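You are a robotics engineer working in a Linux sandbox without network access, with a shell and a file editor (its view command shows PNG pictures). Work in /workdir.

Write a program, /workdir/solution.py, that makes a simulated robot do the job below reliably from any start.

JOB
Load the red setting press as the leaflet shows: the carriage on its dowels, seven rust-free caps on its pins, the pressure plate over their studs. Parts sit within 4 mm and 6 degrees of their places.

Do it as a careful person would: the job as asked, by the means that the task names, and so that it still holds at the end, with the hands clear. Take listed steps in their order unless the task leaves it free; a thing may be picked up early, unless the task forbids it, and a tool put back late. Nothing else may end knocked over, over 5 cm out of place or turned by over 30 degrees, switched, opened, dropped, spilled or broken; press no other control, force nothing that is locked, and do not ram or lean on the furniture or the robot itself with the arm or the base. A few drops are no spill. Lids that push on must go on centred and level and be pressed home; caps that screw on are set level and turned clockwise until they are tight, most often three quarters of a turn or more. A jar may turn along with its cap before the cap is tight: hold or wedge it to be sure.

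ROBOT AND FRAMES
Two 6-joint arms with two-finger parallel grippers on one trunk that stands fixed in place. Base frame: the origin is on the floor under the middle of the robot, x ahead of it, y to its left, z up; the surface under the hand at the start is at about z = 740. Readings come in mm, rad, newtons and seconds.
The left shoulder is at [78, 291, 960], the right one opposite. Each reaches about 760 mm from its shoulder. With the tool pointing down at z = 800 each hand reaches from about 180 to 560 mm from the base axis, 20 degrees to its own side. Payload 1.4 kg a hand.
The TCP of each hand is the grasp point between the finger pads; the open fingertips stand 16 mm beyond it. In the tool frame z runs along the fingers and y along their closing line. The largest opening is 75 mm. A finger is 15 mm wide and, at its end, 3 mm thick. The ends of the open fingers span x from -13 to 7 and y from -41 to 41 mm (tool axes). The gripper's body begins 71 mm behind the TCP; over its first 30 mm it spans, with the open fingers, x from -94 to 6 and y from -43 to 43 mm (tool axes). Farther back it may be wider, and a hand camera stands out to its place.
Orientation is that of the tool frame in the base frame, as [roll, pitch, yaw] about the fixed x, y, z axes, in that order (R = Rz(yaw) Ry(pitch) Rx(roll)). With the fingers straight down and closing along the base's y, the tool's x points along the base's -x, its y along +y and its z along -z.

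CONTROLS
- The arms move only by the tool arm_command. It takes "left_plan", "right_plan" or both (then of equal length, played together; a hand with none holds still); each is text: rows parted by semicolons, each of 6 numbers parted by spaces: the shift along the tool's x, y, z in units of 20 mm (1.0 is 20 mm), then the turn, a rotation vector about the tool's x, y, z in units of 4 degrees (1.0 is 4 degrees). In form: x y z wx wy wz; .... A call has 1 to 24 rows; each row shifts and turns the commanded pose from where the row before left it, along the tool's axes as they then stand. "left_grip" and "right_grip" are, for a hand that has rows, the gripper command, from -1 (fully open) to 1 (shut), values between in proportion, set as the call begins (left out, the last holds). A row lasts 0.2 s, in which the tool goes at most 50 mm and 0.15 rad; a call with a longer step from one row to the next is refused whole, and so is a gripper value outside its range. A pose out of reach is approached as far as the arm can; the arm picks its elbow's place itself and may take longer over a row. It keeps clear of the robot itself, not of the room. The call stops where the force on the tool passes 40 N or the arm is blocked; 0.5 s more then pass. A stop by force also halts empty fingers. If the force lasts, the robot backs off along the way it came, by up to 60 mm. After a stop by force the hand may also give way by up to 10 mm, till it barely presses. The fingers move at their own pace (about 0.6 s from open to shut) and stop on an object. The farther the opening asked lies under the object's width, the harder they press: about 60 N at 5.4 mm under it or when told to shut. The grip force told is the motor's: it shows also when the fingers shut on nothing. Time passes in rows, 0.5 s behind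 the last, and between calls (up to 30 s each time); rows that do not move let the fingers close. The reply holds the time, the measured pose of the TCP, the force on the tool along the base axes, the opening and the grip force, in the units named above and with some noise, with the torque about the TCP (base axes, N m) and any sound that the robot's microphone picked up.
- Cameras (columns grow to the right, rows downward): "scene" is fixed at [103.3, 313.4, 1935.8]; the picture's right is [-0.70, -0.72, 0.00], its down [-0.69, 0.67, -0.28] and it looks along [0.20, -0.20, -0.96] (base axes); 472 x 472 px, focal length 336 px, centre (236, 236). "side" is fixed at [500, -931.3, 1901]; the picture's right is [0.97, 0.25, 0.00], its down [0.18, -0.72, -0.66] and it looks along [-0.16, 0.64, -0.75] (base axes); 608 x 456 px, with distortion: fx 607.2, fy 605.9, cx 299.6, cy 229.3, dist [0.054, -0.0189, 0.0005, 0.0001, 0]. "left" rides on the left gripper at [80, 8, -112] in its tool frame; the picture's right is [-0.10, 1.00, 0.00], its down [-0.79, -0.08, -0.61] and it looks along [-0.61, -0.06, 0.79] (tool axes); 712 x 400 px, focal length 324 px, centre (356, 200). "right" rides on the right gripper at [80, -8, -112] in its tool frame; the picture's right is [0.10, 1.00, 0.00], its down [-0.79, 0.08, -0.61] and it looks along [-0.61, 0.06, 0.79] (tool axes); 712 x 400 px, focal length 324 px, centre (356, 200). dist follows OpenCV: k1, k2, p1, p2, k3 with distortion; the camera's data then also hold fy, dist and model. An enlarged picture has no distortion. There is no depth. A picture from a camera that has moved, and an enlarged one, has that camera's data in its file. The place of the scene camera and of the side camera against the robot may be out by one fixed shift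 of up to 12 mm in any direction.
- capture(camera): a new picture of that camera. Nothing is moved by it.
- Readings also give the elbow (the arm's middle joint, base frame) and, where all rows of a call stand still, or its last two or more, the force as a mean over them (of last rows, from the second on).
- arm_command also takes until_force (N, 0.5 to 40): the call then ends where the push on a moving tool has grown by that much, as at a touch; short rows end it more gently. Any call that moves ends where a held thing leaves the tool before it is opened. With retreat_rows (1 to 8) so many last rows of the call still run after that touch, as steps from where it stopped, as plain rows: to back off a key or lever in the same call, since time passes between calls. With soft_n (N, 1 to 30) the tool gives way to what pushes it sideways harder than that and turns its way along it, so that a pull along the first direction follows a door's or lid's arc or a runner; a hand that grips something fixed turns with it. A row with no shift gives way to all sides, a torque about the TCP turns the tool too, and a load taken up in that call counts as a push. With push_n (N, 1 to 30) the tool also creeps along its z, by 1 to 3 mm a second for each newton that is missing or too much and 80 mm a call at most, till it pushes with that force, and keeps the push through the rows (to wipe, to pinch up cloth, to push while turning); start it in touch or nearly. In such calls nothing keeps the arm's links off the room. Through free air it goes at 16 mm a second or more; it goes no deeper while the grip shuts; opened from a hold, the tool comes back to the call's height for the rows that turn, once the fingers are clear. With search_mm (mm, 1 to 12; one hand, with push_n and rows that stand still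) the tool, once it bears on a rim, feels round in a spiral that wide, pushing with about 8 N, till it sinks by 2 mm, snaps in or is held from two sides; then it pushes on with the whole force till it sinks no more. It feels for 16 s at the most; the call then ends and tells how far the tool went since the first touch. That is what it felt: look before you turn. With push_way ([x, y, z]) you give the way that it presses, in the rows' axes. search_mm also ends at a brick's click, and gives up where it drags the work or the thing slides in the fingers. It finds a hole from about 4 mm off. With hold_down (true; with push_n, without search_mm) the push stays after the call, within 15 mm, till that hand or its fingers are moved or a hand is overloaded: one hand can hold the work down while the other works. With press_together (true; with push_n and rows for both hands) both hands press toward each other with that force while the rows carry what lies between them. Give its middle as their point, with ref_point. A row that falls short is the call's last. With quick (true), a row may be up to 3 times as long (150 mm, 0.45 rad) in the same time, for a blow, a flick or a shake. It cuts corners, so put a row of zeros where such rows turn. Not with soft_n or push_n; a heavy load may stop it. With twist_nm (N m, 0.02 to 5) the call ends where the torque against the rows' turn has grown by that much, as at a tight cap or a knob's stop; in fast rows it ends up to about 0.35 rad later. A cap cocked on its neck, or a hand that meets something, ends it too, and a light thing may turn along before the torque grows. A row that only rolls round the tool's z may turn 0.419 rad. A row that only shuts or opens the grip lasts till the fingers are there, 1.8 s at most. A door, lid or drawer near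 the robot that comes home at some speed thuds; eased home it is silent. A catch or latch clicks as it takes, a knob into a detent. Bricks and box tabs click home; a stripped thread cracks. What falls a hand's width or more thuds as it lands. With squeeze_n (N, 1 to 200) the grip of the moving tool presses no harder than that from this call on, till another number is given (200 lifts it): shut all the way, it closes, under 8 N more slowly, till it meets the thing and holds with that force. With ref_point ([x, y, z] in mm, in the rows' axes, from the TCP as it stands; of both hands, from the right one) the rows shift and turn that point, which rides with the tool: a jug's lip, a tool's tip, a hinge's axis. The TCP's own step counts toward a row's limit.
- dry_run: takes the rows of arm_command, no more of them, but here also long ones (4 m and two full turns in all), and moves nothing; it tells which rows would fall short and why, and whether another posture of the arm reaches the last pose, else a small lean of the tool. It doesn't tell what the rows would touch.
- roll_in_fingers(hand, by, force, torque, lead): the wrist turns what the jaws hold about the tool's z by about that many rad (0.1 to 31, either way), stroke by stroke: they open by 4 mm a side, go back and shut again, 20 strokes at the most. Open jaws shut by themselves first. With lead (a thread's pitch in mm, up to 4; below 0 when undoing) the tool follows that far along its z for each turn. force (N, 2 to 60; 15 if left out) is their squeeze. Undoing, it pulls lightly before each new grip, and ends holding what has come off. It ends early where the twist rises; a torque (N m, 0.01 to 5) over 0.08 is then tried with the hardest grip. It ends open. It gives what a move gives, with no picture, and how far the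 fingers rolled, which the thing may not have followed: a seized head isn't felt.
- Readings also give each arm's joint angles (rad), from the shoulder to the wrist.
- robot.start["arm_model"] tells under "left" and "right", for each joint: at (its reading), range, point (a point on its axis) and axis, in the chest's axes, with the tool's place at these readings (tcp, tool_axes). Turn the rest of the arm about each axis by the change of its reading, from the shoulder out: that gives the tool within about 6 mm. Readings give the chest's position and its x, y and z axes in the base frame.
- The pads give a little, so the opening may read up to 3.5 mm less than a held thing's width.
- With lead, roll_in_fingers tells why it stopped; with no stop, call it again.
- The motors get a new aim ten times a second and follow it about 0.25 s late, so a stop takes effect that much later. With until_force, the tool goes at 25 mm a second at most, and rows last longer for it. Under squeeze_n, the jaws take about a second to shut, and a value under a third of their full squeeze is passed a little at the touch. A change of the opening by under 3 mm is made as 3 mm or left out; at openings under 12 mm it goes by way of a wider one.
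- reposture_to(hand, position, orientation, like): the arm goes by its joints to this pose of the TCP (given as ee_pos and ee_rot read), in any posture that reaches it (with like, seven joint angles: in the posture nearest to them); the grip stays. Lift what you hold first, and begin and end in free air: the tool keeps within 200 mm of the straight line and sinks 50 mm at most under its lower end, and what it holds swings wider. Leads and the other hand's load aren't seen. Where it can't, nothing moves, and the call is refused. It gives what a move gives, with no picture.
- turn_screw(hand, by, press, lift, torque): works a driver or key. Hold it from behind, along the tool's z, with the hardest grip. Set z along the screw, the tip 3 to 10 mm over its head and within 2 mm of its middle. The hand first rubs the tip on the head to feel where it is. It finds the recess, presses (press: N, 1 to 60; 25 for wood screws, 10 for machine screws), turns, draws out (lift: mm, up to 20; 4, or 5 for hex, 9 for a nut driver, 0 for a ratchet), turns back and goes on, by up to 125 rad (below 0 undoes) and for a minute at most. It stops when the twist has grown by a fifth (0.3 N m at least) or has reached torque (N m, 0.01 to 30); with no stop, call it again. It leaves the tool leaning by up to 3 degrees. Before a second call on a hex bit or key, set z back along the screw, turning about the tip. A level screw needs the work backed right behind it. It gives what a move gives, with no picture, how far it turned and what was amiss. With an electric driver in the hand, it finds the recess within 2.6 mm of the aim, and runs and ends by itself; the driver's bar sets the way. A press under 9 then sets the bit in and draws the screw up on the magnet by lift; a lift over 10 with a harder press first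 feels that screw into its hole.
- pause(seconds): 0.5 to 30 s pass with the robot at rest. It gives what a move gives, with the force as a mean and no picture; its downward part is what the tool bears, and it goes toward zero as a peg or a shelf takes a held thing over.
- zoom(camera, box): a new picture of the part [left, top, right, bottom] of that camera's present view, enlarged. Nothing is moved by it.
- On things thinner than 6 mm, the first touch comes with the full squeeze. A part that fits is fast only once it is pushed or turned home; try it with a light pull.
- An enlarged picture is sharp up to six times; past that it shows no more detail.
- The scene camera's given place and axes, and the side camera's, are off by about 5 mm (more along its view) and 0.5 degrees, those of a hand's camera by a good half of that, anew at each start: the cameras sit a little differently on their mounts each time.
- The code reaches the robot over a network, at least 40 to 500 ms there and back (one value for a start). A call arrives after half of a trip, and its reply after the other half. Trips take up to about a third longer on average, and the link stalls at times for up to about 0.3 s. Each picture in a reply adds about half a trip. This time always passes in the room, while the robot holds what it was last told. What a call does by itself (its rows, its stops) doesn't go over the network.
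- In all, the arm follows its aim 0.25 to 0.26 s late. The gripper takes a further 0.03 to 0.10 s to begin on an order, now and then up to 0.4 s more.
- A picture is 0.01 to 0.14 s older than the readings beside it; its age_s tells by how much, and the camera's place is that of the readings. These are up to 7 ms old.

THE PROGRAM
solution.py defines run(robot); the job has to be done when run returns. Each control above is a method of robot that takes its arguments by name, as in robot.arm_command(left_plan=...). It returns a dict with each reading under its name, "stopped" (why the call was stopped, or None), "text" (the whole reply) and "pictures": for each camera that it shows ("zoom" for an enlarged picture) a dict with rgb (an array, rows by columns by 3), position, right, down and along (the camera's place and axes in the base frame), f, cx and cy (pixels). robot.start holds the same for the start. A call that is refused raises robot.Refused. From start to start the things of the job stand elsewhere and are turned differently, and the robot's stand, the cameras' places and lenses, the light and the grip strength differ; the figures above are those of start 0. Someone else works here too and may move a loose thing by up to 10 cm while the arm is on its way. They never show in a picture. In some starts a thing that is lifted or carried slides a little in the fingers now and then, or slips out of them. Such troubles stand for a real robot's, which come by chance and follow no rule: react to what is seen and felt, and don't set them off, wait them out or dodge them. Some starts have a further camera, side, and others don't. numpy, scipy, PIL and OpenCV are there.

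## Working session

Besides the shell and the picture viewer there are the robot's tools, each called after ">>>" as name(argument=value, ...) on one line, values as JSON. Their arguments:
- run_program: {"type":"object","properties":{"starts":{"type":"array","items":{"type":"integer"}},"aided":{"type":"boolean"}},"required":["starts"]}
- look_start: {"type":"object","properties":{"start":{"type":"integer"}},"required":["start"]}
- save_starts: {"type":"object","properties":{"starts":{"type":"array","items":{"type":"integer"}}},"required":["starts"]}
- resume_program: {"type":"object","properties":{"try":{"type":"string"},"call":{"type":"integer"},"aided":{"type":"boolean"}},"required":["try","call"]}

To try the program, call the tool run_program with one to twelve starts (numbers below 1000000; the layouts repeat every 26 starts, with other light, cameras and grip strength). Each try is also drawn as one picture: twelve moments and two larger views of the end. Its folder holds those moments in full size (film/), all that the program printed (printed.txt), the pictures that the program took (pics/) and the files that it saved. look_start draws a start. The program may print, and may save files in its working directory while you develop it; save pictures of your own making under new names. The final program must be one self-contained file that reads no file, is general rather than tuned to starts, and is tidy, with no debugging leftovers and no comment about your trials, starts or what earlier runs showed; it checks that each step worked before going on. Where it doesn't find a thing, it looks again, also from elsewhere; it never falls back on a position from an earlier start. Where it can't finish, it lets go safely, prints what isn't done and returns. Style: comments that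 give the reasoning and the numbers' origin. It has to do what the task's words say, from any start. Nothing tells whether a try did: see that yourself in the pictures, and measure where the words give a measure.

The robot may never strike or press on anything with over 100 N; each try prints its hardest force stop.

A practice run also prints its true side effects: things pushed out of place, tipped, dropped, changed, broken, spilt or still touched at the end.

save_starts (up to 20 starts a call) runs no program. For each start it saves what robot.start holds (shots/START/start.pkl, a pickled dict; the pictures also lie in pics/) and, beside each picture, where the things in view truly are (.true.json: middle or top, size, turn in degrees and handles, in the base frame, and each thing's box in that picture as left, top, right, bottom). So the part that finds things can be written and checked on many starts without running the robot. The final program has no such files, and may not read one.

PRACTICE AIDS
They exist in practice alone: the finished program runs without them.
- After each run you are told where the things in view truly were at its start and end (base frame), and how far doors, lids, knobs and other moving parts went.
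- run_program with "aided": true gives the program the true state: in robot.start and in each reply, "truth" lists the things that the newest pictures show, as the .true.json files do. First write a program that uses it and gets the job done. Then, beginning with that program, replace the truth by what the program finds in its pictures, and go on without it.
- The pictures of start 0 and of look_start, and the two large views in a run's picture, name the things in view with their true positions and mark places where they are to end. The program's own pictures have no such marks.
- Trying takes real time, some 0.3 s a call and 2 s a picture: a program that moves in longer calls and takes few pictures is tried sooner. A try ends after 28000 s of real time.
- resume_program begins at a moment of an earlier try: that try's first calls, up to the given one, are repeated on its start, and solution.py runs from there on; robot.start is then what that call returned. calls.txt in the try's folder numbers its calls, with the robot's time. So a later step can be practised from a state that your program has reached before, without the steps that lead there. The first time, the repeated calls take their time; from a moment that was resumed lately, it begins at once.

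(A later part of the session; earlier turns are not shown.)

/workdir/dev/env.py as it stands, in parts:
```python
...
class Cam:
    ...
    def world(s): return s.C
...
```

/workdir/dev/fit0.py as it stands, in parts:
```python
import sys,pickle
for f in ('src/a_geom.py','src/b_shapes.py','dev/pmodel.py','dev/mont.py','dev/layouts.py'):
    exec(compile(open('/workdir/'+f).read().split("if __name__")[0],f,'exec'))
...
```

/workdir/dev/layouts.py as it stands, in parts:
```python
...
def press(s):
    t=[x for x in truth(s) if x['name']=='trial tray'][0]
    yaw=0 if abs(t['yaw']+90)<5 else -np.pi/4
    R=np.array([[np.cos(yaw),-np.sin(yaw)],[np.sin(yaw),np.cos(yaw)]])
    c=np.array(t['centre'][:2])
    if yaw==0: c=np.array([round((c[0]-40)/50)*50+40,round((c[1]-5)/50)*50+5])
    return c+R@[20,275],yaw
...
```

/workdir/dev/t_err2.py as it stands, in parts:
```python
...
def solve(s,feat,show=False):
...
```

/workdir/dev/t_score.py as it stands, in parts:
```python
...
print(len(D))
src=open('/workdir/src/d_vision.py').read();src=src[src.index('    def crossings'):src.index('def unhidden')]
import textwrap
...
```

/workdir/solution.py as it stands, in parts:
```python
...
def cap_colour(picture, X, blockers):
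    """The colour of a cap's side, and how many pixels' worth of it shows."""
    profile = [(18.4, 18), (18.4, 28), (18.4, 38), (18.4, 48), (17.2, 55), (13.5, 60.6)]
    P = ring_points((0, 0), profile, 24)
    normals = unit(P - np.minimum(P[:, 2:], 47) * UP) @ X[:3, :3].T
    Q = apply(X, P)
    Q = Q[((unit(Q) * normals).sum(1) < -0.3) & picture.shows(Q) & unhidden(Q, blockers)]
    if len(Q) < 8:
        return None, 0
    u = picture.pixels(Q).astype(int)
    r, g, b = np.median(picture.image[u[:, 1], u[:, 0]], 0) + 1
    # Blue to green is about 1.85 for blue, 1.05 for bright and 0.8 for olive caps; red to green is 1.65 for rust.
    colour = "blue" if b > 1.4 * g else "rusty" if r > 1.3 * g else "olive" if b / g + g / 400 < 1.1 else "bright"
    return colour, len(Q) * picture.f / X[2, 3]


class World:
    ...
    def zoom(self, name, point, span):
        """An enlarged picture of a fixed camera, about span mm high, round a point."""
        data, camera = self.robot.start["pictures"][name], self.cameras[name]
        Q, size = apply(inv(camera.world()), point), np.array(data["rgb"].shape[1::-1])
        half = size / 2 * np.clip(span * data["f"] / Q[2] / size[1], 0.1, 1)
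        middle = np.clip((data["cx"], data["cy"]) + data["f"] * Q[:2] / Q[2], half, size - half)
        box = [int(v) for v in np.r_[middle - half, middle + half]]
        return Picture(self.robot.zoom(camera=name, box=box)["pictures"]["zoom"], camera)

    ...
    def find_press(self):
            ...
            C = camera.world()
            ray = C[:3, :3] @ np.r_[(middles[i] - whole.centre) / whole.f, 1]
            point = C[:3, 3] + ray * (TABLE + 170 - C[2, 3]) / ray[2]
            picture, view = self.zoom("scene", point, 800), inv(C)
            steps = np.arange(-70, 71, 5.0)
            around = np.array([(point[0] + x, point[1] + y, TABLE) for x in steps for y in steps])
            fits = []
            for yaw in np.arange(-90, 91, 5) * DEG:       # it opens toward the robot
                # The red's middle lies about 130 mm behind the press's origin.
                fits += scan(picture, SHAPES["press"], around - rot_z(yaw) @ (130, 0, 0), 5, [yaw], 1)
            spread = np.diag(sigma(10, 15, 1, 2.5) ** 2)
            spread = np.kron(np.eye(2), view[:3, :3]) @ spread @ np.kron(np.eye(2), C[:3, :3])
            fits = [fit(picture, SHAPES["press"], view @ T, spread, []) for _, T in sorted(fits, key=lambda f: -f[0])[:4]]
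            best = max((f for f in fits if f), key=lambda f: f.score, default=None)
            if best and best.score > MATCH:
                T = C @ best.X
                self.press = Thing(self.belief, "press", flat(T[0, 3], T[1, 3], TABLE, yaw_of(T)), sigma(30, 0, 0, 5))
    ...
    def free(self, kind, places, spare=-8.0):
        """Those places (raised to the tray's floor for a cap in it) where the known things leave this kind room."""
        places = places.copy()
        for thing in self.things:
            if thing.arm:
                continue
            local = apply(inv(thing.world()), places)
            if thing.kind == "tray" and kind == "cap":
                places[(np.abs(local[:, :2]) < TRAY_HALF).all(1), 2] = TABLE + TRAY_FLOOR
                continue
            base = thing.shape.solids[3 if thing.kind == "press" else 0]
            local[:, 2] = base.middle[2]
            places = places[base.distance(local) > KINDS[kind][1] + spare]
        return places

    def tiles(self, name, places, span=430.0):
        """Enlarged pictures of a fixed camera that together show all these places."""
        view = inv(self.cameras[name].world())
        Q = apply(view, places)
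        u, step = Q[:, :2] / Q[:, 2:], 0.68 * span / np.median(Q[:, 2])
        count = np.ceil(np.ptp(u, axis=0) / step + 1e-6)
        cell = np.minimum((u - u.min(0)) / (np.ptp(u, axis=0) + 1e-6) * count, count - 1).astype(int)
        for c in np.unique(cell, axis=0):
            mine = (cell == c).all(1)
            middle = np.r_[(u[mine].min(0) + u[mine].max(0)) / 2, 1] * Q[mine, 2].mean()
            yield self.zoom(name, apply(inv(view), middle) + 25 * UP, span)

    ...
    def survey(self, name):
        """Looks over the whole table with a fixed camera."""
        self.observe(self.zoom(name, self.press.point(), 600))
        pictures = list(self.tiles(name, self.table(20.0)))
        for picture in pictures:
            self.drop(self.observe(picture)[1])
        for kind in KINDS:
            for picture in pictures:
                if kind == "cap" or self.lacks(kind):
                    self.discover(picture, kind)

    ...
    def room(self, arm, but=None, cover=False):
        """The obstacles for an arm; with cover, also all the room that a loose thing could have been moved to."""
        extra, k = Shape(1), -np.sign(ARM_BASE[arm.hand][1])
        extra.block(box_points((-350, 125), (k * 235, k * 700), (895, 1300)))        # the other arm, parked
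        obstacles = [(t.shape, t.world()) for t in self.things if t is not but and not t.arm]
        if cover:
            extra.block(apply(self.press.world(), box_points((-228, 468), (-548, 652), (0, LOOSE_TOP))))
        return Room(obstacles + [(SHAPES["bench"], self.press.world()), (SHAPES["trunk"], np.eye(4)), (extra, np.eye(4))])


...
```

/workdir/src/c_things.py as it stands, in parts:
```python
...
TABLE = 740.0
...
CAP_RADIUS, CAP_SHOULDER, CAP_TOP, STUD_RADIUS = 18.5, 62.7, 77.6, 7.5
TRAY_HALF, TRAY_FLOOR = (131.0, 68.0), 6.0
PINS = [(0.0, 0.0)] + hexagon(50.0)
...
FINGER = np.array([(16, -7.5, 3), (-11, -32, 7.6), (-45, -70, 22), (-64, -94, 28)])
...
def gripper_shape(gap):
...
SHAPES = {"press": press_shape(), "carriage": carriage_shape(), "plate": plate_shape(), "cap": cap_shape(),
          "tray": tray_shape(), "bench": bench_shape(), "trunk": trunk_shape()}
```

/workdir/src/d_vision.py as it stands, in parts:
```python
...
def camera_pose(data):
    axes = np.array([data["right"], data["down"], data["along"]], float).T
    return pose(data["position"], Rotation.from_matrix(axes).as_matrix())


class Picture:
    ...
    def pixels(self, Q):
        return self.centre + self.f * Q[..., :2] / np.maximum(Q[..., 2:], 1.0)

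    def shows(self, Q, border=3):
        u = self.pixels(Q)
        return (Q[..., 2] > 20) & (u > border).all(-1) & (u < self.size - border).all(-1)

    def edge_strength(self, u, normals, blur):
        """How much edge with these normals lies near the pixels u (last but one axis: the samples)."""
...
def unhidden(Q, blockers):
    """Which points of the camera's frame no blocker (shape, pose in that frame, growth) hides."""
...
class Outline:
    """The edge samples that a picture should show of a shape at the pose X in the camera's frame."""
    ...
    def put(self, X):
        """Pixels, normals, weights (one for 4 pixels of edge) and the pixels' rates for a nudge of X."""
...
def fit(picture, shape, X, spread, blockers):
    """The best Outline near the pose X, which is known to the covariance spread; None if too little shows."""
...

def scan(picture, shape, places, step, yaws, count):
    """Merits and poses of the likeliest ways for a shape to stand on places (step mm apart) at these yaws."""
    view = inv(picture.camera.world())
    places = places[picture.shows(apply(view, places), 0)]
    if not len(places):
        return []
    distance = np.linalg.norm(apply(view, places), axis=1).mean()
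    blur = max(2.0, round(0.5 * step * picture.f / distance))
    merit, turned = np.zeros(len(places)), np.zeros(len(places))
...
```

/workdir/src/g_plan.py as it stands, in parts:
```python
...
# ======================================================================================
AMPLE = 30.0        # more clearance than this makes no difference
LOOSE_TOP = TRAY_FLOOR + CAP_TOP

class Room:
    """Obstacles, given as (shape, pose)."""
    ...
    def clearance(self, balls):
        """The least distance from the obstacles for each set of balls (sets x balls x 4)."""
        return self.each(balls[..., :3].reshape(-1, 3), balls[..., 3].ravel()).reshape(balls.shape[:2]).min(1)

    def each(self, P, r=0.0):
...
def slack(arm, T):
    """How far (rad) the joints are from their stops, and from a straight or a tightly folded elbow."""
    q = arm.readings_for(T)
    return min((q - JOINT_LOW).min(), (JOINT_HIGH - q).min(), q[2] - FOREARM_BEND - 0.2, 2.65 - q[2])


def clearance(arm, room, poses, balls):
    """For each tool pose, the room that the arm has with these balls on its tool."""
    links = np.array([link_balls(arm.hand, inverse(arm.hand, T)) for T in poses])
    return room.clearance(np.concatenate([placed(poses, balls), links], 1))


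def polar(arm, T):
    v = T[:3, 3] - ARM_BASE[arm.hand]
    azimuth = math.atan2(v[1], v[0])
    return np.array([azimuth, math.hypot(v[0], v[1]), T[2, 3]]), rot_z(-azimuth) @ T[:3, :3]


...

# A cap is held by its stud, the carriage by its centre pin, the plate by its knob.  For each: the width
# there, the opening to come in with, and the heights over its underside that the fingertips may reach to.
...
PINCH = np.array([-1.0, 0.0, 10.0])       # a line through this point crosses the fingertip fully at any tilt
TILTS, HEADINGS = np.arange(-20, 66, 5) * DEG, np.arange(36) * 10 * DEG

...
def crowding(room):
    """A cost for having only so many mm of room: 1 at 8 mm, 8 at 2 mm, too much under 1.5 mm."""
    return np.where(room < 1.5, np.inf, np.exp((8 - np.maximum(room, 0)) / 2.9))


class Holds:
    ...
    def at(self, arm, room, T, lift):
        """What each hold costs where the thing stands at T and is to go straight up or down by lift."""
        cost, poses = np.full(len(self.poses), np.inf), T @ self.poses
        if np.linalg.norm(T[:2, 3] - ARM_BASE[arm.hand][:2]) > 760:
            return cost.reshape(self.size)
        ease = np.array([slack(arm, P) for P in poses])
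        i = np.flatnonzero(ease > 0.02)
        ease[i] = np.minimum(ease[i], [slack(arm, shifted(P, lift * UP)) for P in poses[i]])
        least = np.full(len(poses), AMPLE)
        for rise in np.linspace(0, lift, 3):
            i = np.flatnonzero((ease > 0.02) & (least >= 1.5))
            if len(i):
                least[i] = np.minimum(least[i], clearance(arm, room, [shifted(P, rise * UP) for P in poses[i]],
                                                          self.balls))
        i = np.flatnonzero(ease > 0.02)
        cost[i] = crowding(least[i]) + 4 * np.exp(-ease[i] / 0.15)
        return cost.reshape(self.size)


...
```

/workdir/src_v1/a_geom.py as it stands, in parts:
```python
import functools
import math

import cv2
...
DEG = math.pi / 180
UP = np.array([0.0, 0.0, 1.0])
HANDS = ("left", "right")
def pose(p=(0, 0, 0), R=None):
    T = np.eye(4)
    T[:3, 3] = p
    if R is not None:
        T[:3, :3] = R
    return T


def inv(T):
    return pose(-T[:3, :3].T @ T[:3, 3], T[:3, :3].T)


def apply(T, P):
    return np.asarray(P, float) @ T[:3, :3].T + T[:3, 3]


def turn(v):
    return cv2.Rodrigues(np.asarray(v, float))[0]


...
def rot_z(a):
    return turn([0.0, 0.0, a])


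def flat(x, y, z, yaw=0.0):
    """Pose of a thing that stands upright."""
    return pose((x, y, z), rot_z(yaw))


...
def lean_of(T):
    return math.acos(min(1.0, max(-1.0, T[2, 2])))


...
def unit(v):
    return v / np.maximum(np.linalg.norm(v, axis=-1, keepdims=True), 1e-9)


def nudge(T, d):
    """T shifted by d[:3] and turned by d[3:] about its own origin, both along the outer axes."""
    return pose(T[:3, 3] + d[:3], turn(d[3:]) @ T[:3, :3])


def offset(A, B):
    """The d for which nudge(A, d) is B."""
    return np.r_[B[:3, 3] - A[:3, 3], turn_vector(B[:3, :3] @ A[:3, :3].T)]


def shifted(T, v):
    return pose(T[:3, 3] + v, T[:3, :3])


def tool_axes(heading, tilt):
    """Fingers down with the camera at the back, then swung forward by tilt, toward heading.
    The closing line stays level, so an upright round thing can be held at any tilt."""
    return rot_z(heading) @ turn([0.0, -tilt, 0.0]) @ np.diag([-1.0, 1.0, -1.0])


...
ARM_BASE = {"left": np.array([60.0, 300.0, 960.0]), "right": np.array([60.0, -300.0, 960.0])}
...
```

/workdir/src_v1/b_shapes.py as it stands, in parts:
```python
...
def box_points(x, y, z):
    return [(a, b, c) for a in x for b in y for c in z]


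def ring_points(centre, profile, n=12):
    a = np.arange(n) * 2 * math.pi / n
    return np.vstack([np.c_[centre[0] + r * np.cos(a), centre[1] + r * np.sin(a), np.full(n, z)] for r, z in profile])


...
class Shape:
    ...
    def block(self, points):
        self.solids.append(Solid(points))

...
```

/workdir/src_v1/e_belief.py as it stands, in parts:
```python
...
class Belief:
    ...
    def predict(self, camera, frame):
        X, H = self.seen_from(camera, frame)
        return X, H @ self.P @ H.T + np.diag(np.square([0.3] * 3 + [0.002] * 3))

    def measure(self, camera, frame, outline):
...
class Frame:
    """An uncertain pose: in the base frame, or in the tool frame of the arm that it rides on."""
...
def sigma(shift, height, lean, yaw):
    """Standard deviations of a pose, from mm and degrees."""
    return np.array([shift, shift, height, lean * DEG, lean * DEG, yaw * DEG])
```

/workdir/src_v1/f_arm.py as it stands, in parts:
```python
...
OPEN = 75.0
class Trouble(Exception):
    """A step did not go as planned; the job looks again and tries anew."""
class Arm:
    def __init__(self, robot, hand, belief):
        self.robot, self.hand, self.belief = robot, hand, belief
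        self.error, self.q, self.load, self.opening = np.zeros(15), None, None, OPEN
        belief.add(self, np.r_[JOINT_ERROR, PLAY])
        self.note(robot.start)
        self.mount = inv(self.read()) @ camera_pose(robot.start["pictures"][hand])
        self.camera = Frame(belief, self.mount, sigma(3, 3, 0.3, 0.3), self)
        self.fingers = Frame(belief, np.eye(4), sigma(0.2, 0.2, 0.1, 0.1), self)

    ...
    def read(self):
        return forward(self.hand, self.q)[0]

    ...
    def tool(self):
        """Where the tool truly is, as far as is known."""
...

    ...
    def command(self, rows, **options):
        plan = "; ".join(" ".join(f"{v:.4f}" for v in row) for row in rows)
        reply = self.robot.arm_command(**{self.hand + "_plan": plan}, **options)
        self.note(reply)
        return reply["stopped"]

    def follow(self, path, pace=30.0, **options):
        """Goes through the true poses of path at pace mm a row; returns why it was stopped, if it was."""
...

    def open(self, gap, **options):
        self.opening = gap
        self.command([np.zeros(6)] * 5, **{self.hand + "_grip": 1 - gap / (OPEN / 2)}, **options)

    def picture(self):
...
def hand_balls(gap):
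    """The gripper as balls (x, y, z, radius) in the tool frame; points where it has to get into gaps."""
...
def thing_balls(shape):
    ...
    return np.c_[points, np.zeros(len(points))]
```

```bash
cd /workdir && python3 - <<'EOF'
p='src/d_vision.py';s=open(p).read()
a=s.index('def scan(')
s=s[:a]+'''def scan(picture, shape, places, step, stances, count):
    """Merits and poses of the likeliest ways for a shape to rest on places (step mm apart) in these stances."""
    view = inv(picture.camera.world())
    places = places[picture.shows(apply(view, places), 0)]
    if not len(places):
        return []
    distance = np.linalg.norm(apply(view, places), axis=1).mean()
    blur = max(2.0, round(0.5 * step * picture.f / distance))
    merit, best = np.zeros(len(places)), np.zeros(len(places), int)
    # Within a tile of a tenth of the distance the outline keeps its form.
    tiles = np.unique(np.round(places / (0.1 * distance)), axis=0, return_inverse=True)[1].ravel()
    for tile in range(tiles.max() + 1):
        i = np.flatnonzero(tiles == tile)
        middle = places[i].mean(0)
        for k, stance in enumerate(stances):
            o = Outline(picture, shape, view @ shifted(stance, middle), border=-1e4)
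            some = slice(None, None, 1 + len(o.u) // 120)
            if len(o.u) < 10:
                continue
            Q = apply(o.X, o.points[some]) + ((places[i] - middle) @ view[:3, :3].T)[:, None]
            m = picture.edge_strength(picture.pixels(Q), o.normals[some], blur) @ o.weights[some]
            m /= o.weights[some].sum()
            best[i] = np.where(m > merit[i], k, best[i])
            merit[i] = np.maximum(m, merit[i])
    found = []
    while len(found) < count and merit.max() > 0:
        i = merit.argmax()
        found.append((merit[i], shifted(stances[best[i]], places[i])))
        merit[np.linalg.norm(places - places[i], axis=1) < 22] = 0
    return found
'''
open(p,'w').write(s)

p='src/f_arm.py';s=open(p).read()
s=s.replace('''        reply = self.robot.arm_command(**{self.hand + "_plan": plan}, **options)
''','''        try:
            reply = self.robot.arm_command(**{self.hand + "_plan": plan}, **options)
        except self.robot.Refused as refusal:
            raise Trouble(f"a move was refused ({refusal})") from refusal
''')
s=s.replace('''    def open(self, gap, **options):
        self.opening = gap
        self.command([np.zeros(6)] * 5, **{self.hand + "_grip": 1 - gap / (OPEN / 2)}, **options)
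''','''    def wait(self, **options):
        return self.command([np.zeros(6)] * 5, **options)

    def open(self, gap):
        self.wait(**{self.hand + "_grip": 1 - gap / (OPEN / 2)})
''')
s=s.replace('self.error, self.q, self.load, self.opening = np.zeros(15), None, None, OPEN','self.error, self.q, self.load = np.zeros(15), None, None')
open(p,'w').write(s)

p='src/g_plan.py';s=open(p).read()
s=s.replace('np.arange(-20, 66, 5) * DEG','np.arange(-45, 71, 5) * DEG')
s=s.replace('''8 at 2 mm, too much under 1.5 mm."""
    return np.where(room < 1.5,''','''8 at 2 mm, too much under TIGHT."""
    return np.where(room < TIGHT,''').replace('(least >= 1.5)','(least >= TIGHT)')
s=s.replace('''AMPLE = 30.0        # more clearance than this makes no difference
''','''AMPLE, TIGHT = 30.0, 1.0        # more clearance than the one makes no difference, less than the other will not do
''')
s+='''

def hook_poses(arm, room, plate):
    """Tool poses, roomiest first, with the lowest corner of the shut fingertips in one of the plate's holes."""
    balls, poses = hand_balls(0), []
    balls, tip = balls[balls[:, 2] < -10], np.array(box_points((FINGER[0, 1], 6), (-3, 3), (16,)))
    azimuth = polar(arm, plate)[0][0]
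    for swing, tilt, roll in itertools.product(range(-60, 61, 5), range(20, 56, 2), range(-30, 31, 10)):
        R = tool_axes(azimuth + swing * DEG, tilt * DEG) @ rot_z(roll * DEG)
        corner = min(tip @ R.T, key=lambda p: p[2])
        poses += [pose(hole - corner, R) for hole in apply(plate, np.c_[PINS[1:], np.full(6, 2.0)])]
    poses = [T for T in poses if slack(arm, T) > 0.05]
    room = np.concatenate([clearance(arm, room, poses[i:i + 500], balls) for i in range(0, len(poses), 500)] + [[]])
    return [(room[i], poses[i]) for i in np.argsort(-room) if room[i] > TIGHT], balls
'''
open(p,'w').write(s)
p='src/a_geom.py';s=open(p).read()
s=s.replace('import functools\n','import functools\nimport itertools\n')
open(p,'w').write(s)
EOF
cat > src/h_world.py <<'EOF'


# ======================================================================================
# The world: what is known of the things, and how it is brought up to date from pictures.
# ======================================================================================
def turned(degrees, T=np.eye(4)):
    return [flat(0, 0, 0, a * DEG) @ T for a in degrees]


# For each kind, largest first: how many there are, the least half width, and the search's step and stances.
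KINDS = {"tray": (1, 68.0, 8.0, turned(range(0, 180, 6))), "carriage": (1, 68.0, 6.0, turned(np.arange(0, 60, 7.5))),
         "plate": (1, 68.0, 6.0, turned(range(0, 60, 10))), "cap": (8, CAP_RADIUS, 3.0, turned([0]))}
FALLEN = turned(range(0, 360, 12), pose((-30, 0, CAP_RADIUS), turn([0, 90 * DEG, 0])))       # a cap on its side
# A right fit has 0.65 to 0.9 of its outline on edges (bright caps on the grey table least), a wrong one under 0.5.
ABSENT, MATCH, LIKELY, SURE = 0.5, 0.56, 0.62, 0.73


class Thing(Frame):
    def __init__(self, belief, kind, T):
        super().__init__(belief, T, np.zeros(6))
        self.kind, self.shape, self.seated, self.score, self.votes = kind, SHAPES[kind], False, 0.0, {}
        self.balls = thing_balls(self.shape)

    def points(self):
        return apply(self.world(), self.balls[:, :3])

    def middle(self):
        points = self.points()
        return (points.min(0) + points.max(0)) / 2

    def colour(self):
        return max(self.votes, key=self.votes.get, default=None)

    def spread(self, shift, yaw, height=0.4, lean=0.1):
        """Standard deviations for a thing that rests on something level; a standing cap has no yaw."""
        return sigma(shift, height, lean, 0 if self.kind == "cap" and lean_of(self.world()) < 0.8 else yaw)

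    def doubt(self, spread):
        self.belief.P[self.index, self.index] += np.square(spread)


def cap_colour(picture, X, blockers):
    """The colour of a cap's side, and how many pixels' worth of it shows."""
    profile = [(18.6, 18), (18.6, 28), (18.6, 38), (18.6, 48), (17.3, 55), (13.5, 60.6)]
    P = ring_points((0, 0), profile, 24)
    normals = unit(P - np.minimum(P[:, 2:], 47) * UP) @ X[:3, :3].T
    Q = apply(X, P)
    Q = Q[((unit(Q) * normals).sum(1) < -0.3) & picture.shows(Q) & unhidden(Q, blockers)]
    if len(Q) < 8:
        return None, 0
    u = picture.pixels(Q).astype(int)
    r, g, b = np.median(picture.image[u[:, 1], u[:, 0]], 0) + 1
    # Blue to green is about 1.85 for blue, 1.05 for bright and 0.8 for olive caps; red to green is 1.65 for rust.
    colour = "blue" if b > 1.4 * g else "rusty" if r > 1.3 * g else "olive" if b / g + g / 400 < 1.1 else "bright"
    return colour, len(Q) * picture.f / X[2, 3]


class World:
    def __init__(self, robot):
        self.robot, self.belief, self.things, self.press = robot, Belief(), [], None
        self.lost = []                                                # where loose things have vanished from
        self.arms = [Arm(robot, hand, self.belief) for hand in HANDS]
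        self.probe = Frame(self.belief, np.eye(4), np.zeros(6))       # stands in for a thing that is sought
        self.cameras = {name: Frame(self.belief, camera_pose(data), sigma(9, 12, 0.6, 0.6))
                        for name, data in robot.start["pictures"].items() if name not in HANDS}

    def capture(self, name):
        return Picture(self.robot.capture(camera=name)["pictures"][name], self.cameras[name])

    def zoom(self, name, point, span):
        """An enlarged picture of a fixed camera, about span mm high, round a point."""
        data, camera = self.robot.start["pictures"][name], self.cameras[name]
        Q, size = apply(inv(camera.world()), point), np.array(data["rgb"].shape[1::-1])
        half = size / 2 * np.clip(span * data["f"] / Q[2] / size[1], 0.1, 1)
        middle = np.clip((data["cx"], data["cy"]) + data["f"] * Q[:2] / Q[2], half, size - half)
        box = [int(v) for v in np.r_[middle - half, middle + half]]
        return Picture(self.robot.zoom(camera=name, box=box)["pictures"]["zoom"], camera)

    def blockers(self, C, but=None):
        """All that may hide something from a camera at the pose C; the two grippers come last."""
        view = inv(C)
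        found = [(t.shape, view @ t.world(), 1.0) for t in self.things if t is not but]
        found += [(SHAPES["bench"], view @ self.press.world(), -2.0), (SHAPES["trunk"], view, 0.0)]
        return found + [(gripper_shape(round(arm.gap)), view @ arm.tool(), 2.5) for arm in self.arms]

    def try_at(self, picture, kind, T, spread, blockers):
        self.probe.put(T, spread)
        return fit(picture, SHAPES[kind], *self.belief.predict(picture.camera, self.probe), blockers)

    def add(self, kind, T, picture, outline, blockers):
        """A new thing that rests as T does, but at the place and yaw of an outline."""
        d = offset(T, picture.camera.world() @ outline.X)
        thing = Thing(self.belief, kind, nudge(T, d * (1, 1, 0, 0, 0, 1)))
        thing.doubt(sigma(30, 0, 0, 10) if kind == "press" else thing.spread(20, 10))
        self.accept(picture, thing, outline, blockers)
        self.things.append(thing)
        return thing

    def find_press(self, whole, name=None):
        """The press is the largest red thing whose edges fit; name is that of a camera that can enlarge it."""
        r, g, b = whole.image.transpose(2, 0, 1)
        red = (r > 1.3 * np.maximum(g, b) + 10) & (g - b < 0.25 * (r - g))        # pale red too, but no orange
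        red = cv2.morphologyEx(red.astype(np.uint8), cv2.MORPH_CLOSE, np.ones((5, 5)))
        _, _, stats, middles = cv2.connectedComponentsWithStats(red)
        C, steps = whole.camera.world(), np.arange(-120, 121, 6.0)
        for i in 1 + np.argsort(-stats[1:, cv2.CC_STAT_AREA])[:3]:
            # The red's middle lies about 130 mm behind the press's origin, and as high over it.
            ray = C[:3, :3] @ np.r_[(middles[i] - whole.centre) / whole.f, 1]
            point = C[:3, 3] + ray * (TABLE + 130 - C[2, 3]) / min(ray[2], -0.2)
            picture = self.zoom(name, point, 800) if name else whole
            around, guesses = np.array([(point[0] + x, point[1] + y, TABLE) for x in steps for y in steps]), []
            for stance in turned(range(-90, 91, 5)):       # it opens toward the robot
                guesses += scan(picture, SHAPES["press"], around - 130 * stance[:3, 0], 6, [stance], 1)
            fits = [(self.try_at(picture, "press", T, sigma(6, 1, 0.2, 2.5), []), T)
                    for _, T in sorted(guesses, key=lambda guess: -guess[0])[:4]]
            best, T = max(fits, key=lambda f: f[0].score if f[0] else 0, default=(None, None))
            if best and best.score > LIKELY and best.share > 0.25:
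                self.press = self.add("press", T, picture, best, [])
                return True
        return False

    def table(self, step):
        """A grid over the table's top, less what the leaflet and the bench's other things cover."""
        grid = np.stack(np.meshgrid(np.arange(-222, 400, step), np.arange(-540, 645, step), [0.0]), -1).reshape(-1, 3)
        return apply(self.press.world(), grid[Room([(SHAPES["bench"], np.eye(4))]).each(grid + 10 * UP) > 9])

    def free(self, kind, places):
        """Those places (raised to the tray's floor for a cap in it) where the known things leave this kind room."""
        places, others = places.copy(), []
        for thing in self.things:
            if {thing.kind, kind} != {"tray", "cap"}:
                others += [] if thing.arm else [(thing.shape, thing.world())]
            elif kind == "cap":
                inside = (np.abs(apply(inv(thing.world()), places)[:, :2]) < TRAY_HALF).all(1)
                places[inside, 2] = TABLE + TRAY_FLOOR
        return places[Room(others).each(places + 4 * UP, 0.6 * KINDS[kind][1]) > 0]

    def tiles(self, name, places, span=430.0):
        """Enlarged pictures of a fixed camera that together show all these places."""
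        view = inv(self.cameras[name].world())
        Q = apply(view, places)
        u, step = Q[:, :2] / Q[:, 2:], 0.68 * span / np.median(Q[:, 2])
        count = np.ceil(np.ptp(u, axis=0) / step + 1e-6)
        cell = np.minimum((u - u.min(0)) / (np.ptp(u, axis=0) + 1e-6) * count, count - 1).astype(int)
        for c in np.unique(cell, axis=0):
            mine = (cell == c).all(1)
            middle = np.r_[(u[mine].min(0) + u[mine].max(0)) / 2, 1] * Q[mine, 2].mean()
            yield self.zoom(name, apply(inv(view), middle) + 25 * UP, span)

    def accept(self, picture, thing, outline, blockers):
        self.belief.measure(picture.camera, thing, outline)
        thing.score = max(thing.score, outline.score)
        if thing.kind == "cap":
            colour, weight = cap_colour(picture, outline.X, blockers)
            if colour:
                thing.votes[colour] = thing.votes.get(colour, 0) + weight

    def match(self, picture, thing, blockers):
        """A known thing's best outline, and the spread by which it must have moved to be there (or None).
        The wide search is for what may have slid in the fingers, or come to rest askew on its seat."""
        X, known = self.belief.predict(picture.camera, thing)
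        if thing is self.press:
            return fit(picture, thing.shape, X, known, blockers), None
        axes = np.kron(np.eye(2), (inv(thing.arm.tool()) @ picture.camera.world() if thing.arm
                                   else picture.camera.world())[:3, :3])
        within = lambda spread: fit(picture, thing.shape, X, known + axes.T @ np.diag(spread ** 2) @ axes, blockers)
        moved = sigma(2, 2, 2, 2) if thing.arm else thing.spread(3, 2)
        best = within(moved / 2)
        if best and best.score < 0.9 * thing.score and (thing.arm or thing.seated and best.score < MATCH):
            wide = sigma(7, 7, 7, 7) if thing.arm else thing.spread(3, 3, 6, 5)
            other = within(wide)
            if other and other.score > best.score + 0.1:
                best, moved = other, wide
        d = offset(X, best.X) if best else np.zeros(6)
        return best, moved if d @ np.linalg.solve(known, d) > 20 else None

    def observe(self, picture):
        """Measures the known things in a picture and returns the outlines of those that were seen.
        A loose thing that should have shown plainly, but does not, is forgotten."""
        seen, camera = {}, picture.camera
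        # What the hand holds comes first as it hides the rest, then the large things, which tell the camera's pose.
        for thing in sorted(self.things, key=lambda t: (not t.arm, -len(t.shape.points))):
            if thing.kind == "tray" and camera.arm:
                continue        # from close by, its ribs pass for its rim
            blockers = self.blockers(camera.world(), thing)
            outline, moved = self.match(picture, thing, blockers)
            if outline and outline.score > MATCH and outline.surprise < 30 and outline.share > 0.12:
                if moved is not None:
                    thing.doubt(moved)
                self.accept(picture, thing, outline, blockers)
                seen[thing] = outline
            elif outline and outline.score < ABSENT and outline.share > 0.5:
                if not (thing is self.press or thing.seated or thing.arm):
                    self.forget(thing)
        return seen

    def forget(self, thing):
        self.things.remove(thing)
        self.lost.append((thing.kind, np.r_[thing.middle()[:2], TABLE]))

    def lacks(self, kind):
        return sum(t.kind == kind and t.score > LIKELY for t in self.things) < KINDS[kind][0]

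    def discover(self, picture, kind, fallen=False):
        """Adds the things of a kind that a picture shows and that are not known yet."""
        count, _, step, stances = KINDS[kind]
        step, stances = (4.0, FALLEN) if fallen else (step, stances)
        C, places, found = picture.camera.world(), self.table(step), []
        Q = apply(inv(C), places)
        places = self.free(kind, places[picture.shows(Q, 0) & (Q[:, 2] < (480 if picture.camera.arm else np.inf))])
        if kind == "cap":
            places = places[unhidden(apply(inv(C), places + (25 if fallen else 55) * UP), self.blockers(C))]
        for _, T in scan(picture, SHAPES[kind], places, step, stances, 2 + count):
            blockers = self.blockers(picture.camera.world())
            spread = sigma(step, 1, 0.2, 6 if fallen else 0 if kind == "cap" else 3)
            # The carriage's pins look the same every 60 degrees; only its rim tells how it is turned.
            fits = [(self.try_at(picture, kind, T @ Z, spread, blockers), T @ Z)
                    for Z in turned(range(0, 360, 60) if kind == "carriage" else [0])]
            best, T = max(fits, key=lambda f: f[0].score if f[0] else 0)
            if best and best.score > (LIKELY if kind == "cap" and not fallen else SURE) and best.share > 0.55:
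                place = apply(picture.camera.world() @ best.X, 30 * fallen * UP)
                if len(self.free(kind, np.array([[*place[:2], TABLE]]))):
                    found.append(self.add(kind, T, picture, best, blockers))
                    if count == 1:
                        break
        return found

    def seek(self, pictures, wanted=None):
        """Seeks the kinds that are not all known.  Wanted caps are always sought, also on their sides."""
        for kind in KINDS:
            for picture in pictures:
                if (self.lacks(kind) or kind == wanted == "cap") and not (kind == "tray" and picture.camera.arm):
                    self.discover(picture, kind)
        for picture in pictures if wanted == "cap" else ():
            if self.lacks("cap"):
                self.discover(picture, "cap", fallen=True)

    def survey(self, name, wanted=None):
        """Looks over the whole table with a fixed camera."""
        self.observe(self.zoom(name, self.press.middle(), 600))
        pictures = list(self.tiles(name, self.table(20.0)))
        for picture in pictures:
            self.observe(picture)
        self.seek(pictures, wanted)

    def room(self, arm, but=None, cover=False):
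        """The obstacles for an arm; with cover, also all the room that a loose thing could have been moved to."""
        extra, k = Shape(1), -np.sign(ARM_BASE[arm.hand][1])
        extra.block(box_points((-350, 125), (k * 235, k * 700), (870, 1300)))        # the other arm, parked
        obstacles = [(t.shape, t.world()) for t in self.things if t is not but and not t.arm]
        if cover:
            extra.block(apply(self.press.world(), box_points((-228, 468), (-548, 652), (0, LOOSE_TOP))))
        return Room(obstacles + [(SHAPES["bench"], self.press.world()), (SHAPES["trunk"], np.eye(4)),
                                 (extra, np.eye(4))])
EOF
cat dev/t_scan.py | head -50; ls runs/011_start107
```

```text
exec(open('/workdir/dev/env.py').read())
KN={'carriage':'setting carriage','plate':'pressure plate','tray':'trial tray'}
YAWS={'cap':[0],'plate':np.arange(0,60,10)*DEG,'carriage':np.arange(0,60,7.5)*DEG,'tray':np.arange(0,180,6)*DEG}
def tint(pic,X,bl):
    a=np.arange(24)*np.pi/12
    P=np.vstack([np.c_[r*np.cos(a),r*np.sin(a),0*a+z] for r,z in((18.4,18),(18.4,28),(18.4,38),(18.4,48),(17.2,55),(13.5,60.6))])
    Nn=np.vstack([np.c_[c*np.cos(a),c*np.sin(a),0*a+s] for c,s in((1,0),)*4+((.93,.37),(.64,.77))])
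    Q=apply(X,P);face=-(unit(Q)*(Nn@X[:3,:3].T)).sum(1)
    ok=(face>.3)&pic.shows(Q)&unhidden(Q,bl)
    if ok.sum()<5: return None
    u=pic.pixels(Q[ok]).astype(int);return np.median(pic.image[u[:,1],u[:,0]],0)
rows=[]
for f in sorted(glob.glob('runs/01[01]_*/survey.pkl'))[int(sys.argv[1])::2]:
    d=pickle.load(open(f,'rb'));S=int(f.split('start')[1].split('/')[0]);log=list(d['log'])
    class R:
        start=d['start']
        def zoom(**k): return {'pictures':{'zoom':log.pop(0)[1]}}
        def capture(**k): return {'pictures':{'scene':log.pop(0)[1]}}
    w=World(R)
    for a in w.arms: a.q[0]=2*(1 if a.hand=='left' else -1)
    w.find_press();B=w.belief;tr=d['start']['truth']
    probe=Frame(B,np.eye(4),sigma(1,1,1,1));t0=time.time()
    for name,data in log:
        cam=w.cameras[name];pic=Picture(data,cam);bl=w.blockers(cam.world())+[(SHAPES['trunk'],inv(cam.world()),5)]
        o=fit(pic,w.press.shape,*B.predict(cam,w.press),bl[1:])
        if o and o.score>MATCH and o.weights.sum()>100: B.measure(cam,w.press,o)
        for kind in STOCK:
            st={'cap':3,'tray':8}.get(kind,6);pl=w.free_places(kind,st)
            if name=='side' and kind!='cap': continue
            for m,T in scan(pic,SHAPES[kind],pl,st,YAWS[kind],10 if kind=='cap' else 1):
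                best=None;sc=[]
                for k in range(6 if kind=='carriage' else 1):
                    probe.put(T@pose(R=rot_z(k*60*DEG)),sigma(3,1,.3,0 if kind=='cap' else 3))
                    o=fit(pic,SHAPES[kind],*B.predict(cam,probe),bl)
                    if o: sc.append(o.score)
                    if o and(best is None or o.score>best.score): best=o
                if not best: continue
                W=cam.world()@best.X
                c=[x for x in tr if (kind=='cap' and x['name'].endswith('cap')) or x['name']==KN.get(kind)]
                e=[np.linalg.norm(W[:2,3]-x['centre'][:2]) for x in c];x=c[int(np.argmin(e))] if c else None
                rows.append(dict(S=S,cam=name,kind=kind,m=m,score=best.score,share=best.share,n=best.weights.sum(),e=min(e) if e else 999,name=x and x['name'],c=x and x['centre'],sc=sorted(sc)[-2:],
                    dyaw=x and wrap(yaw_of(W)-(x['yaw']+90)*DEG,2*np.pi if kind=='carriage' else np.pi/3)/DEG,tint=tint(pic,best.X,bl) if kind=='cap' else None,grey=np.median(pic.image.reshape(-1,3),0),p=apply(inv(w.press.T),W[:3,3])))
    print(S,round(time.time()-t0),end='; ',flush=True)
pickle.dump(rows,open(f'/tmp/rows{sys.argv[1]}.pkl','wb'))
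calls.txt
film
film.png
pics
printed.txt
solution.py
survey.pkl
```

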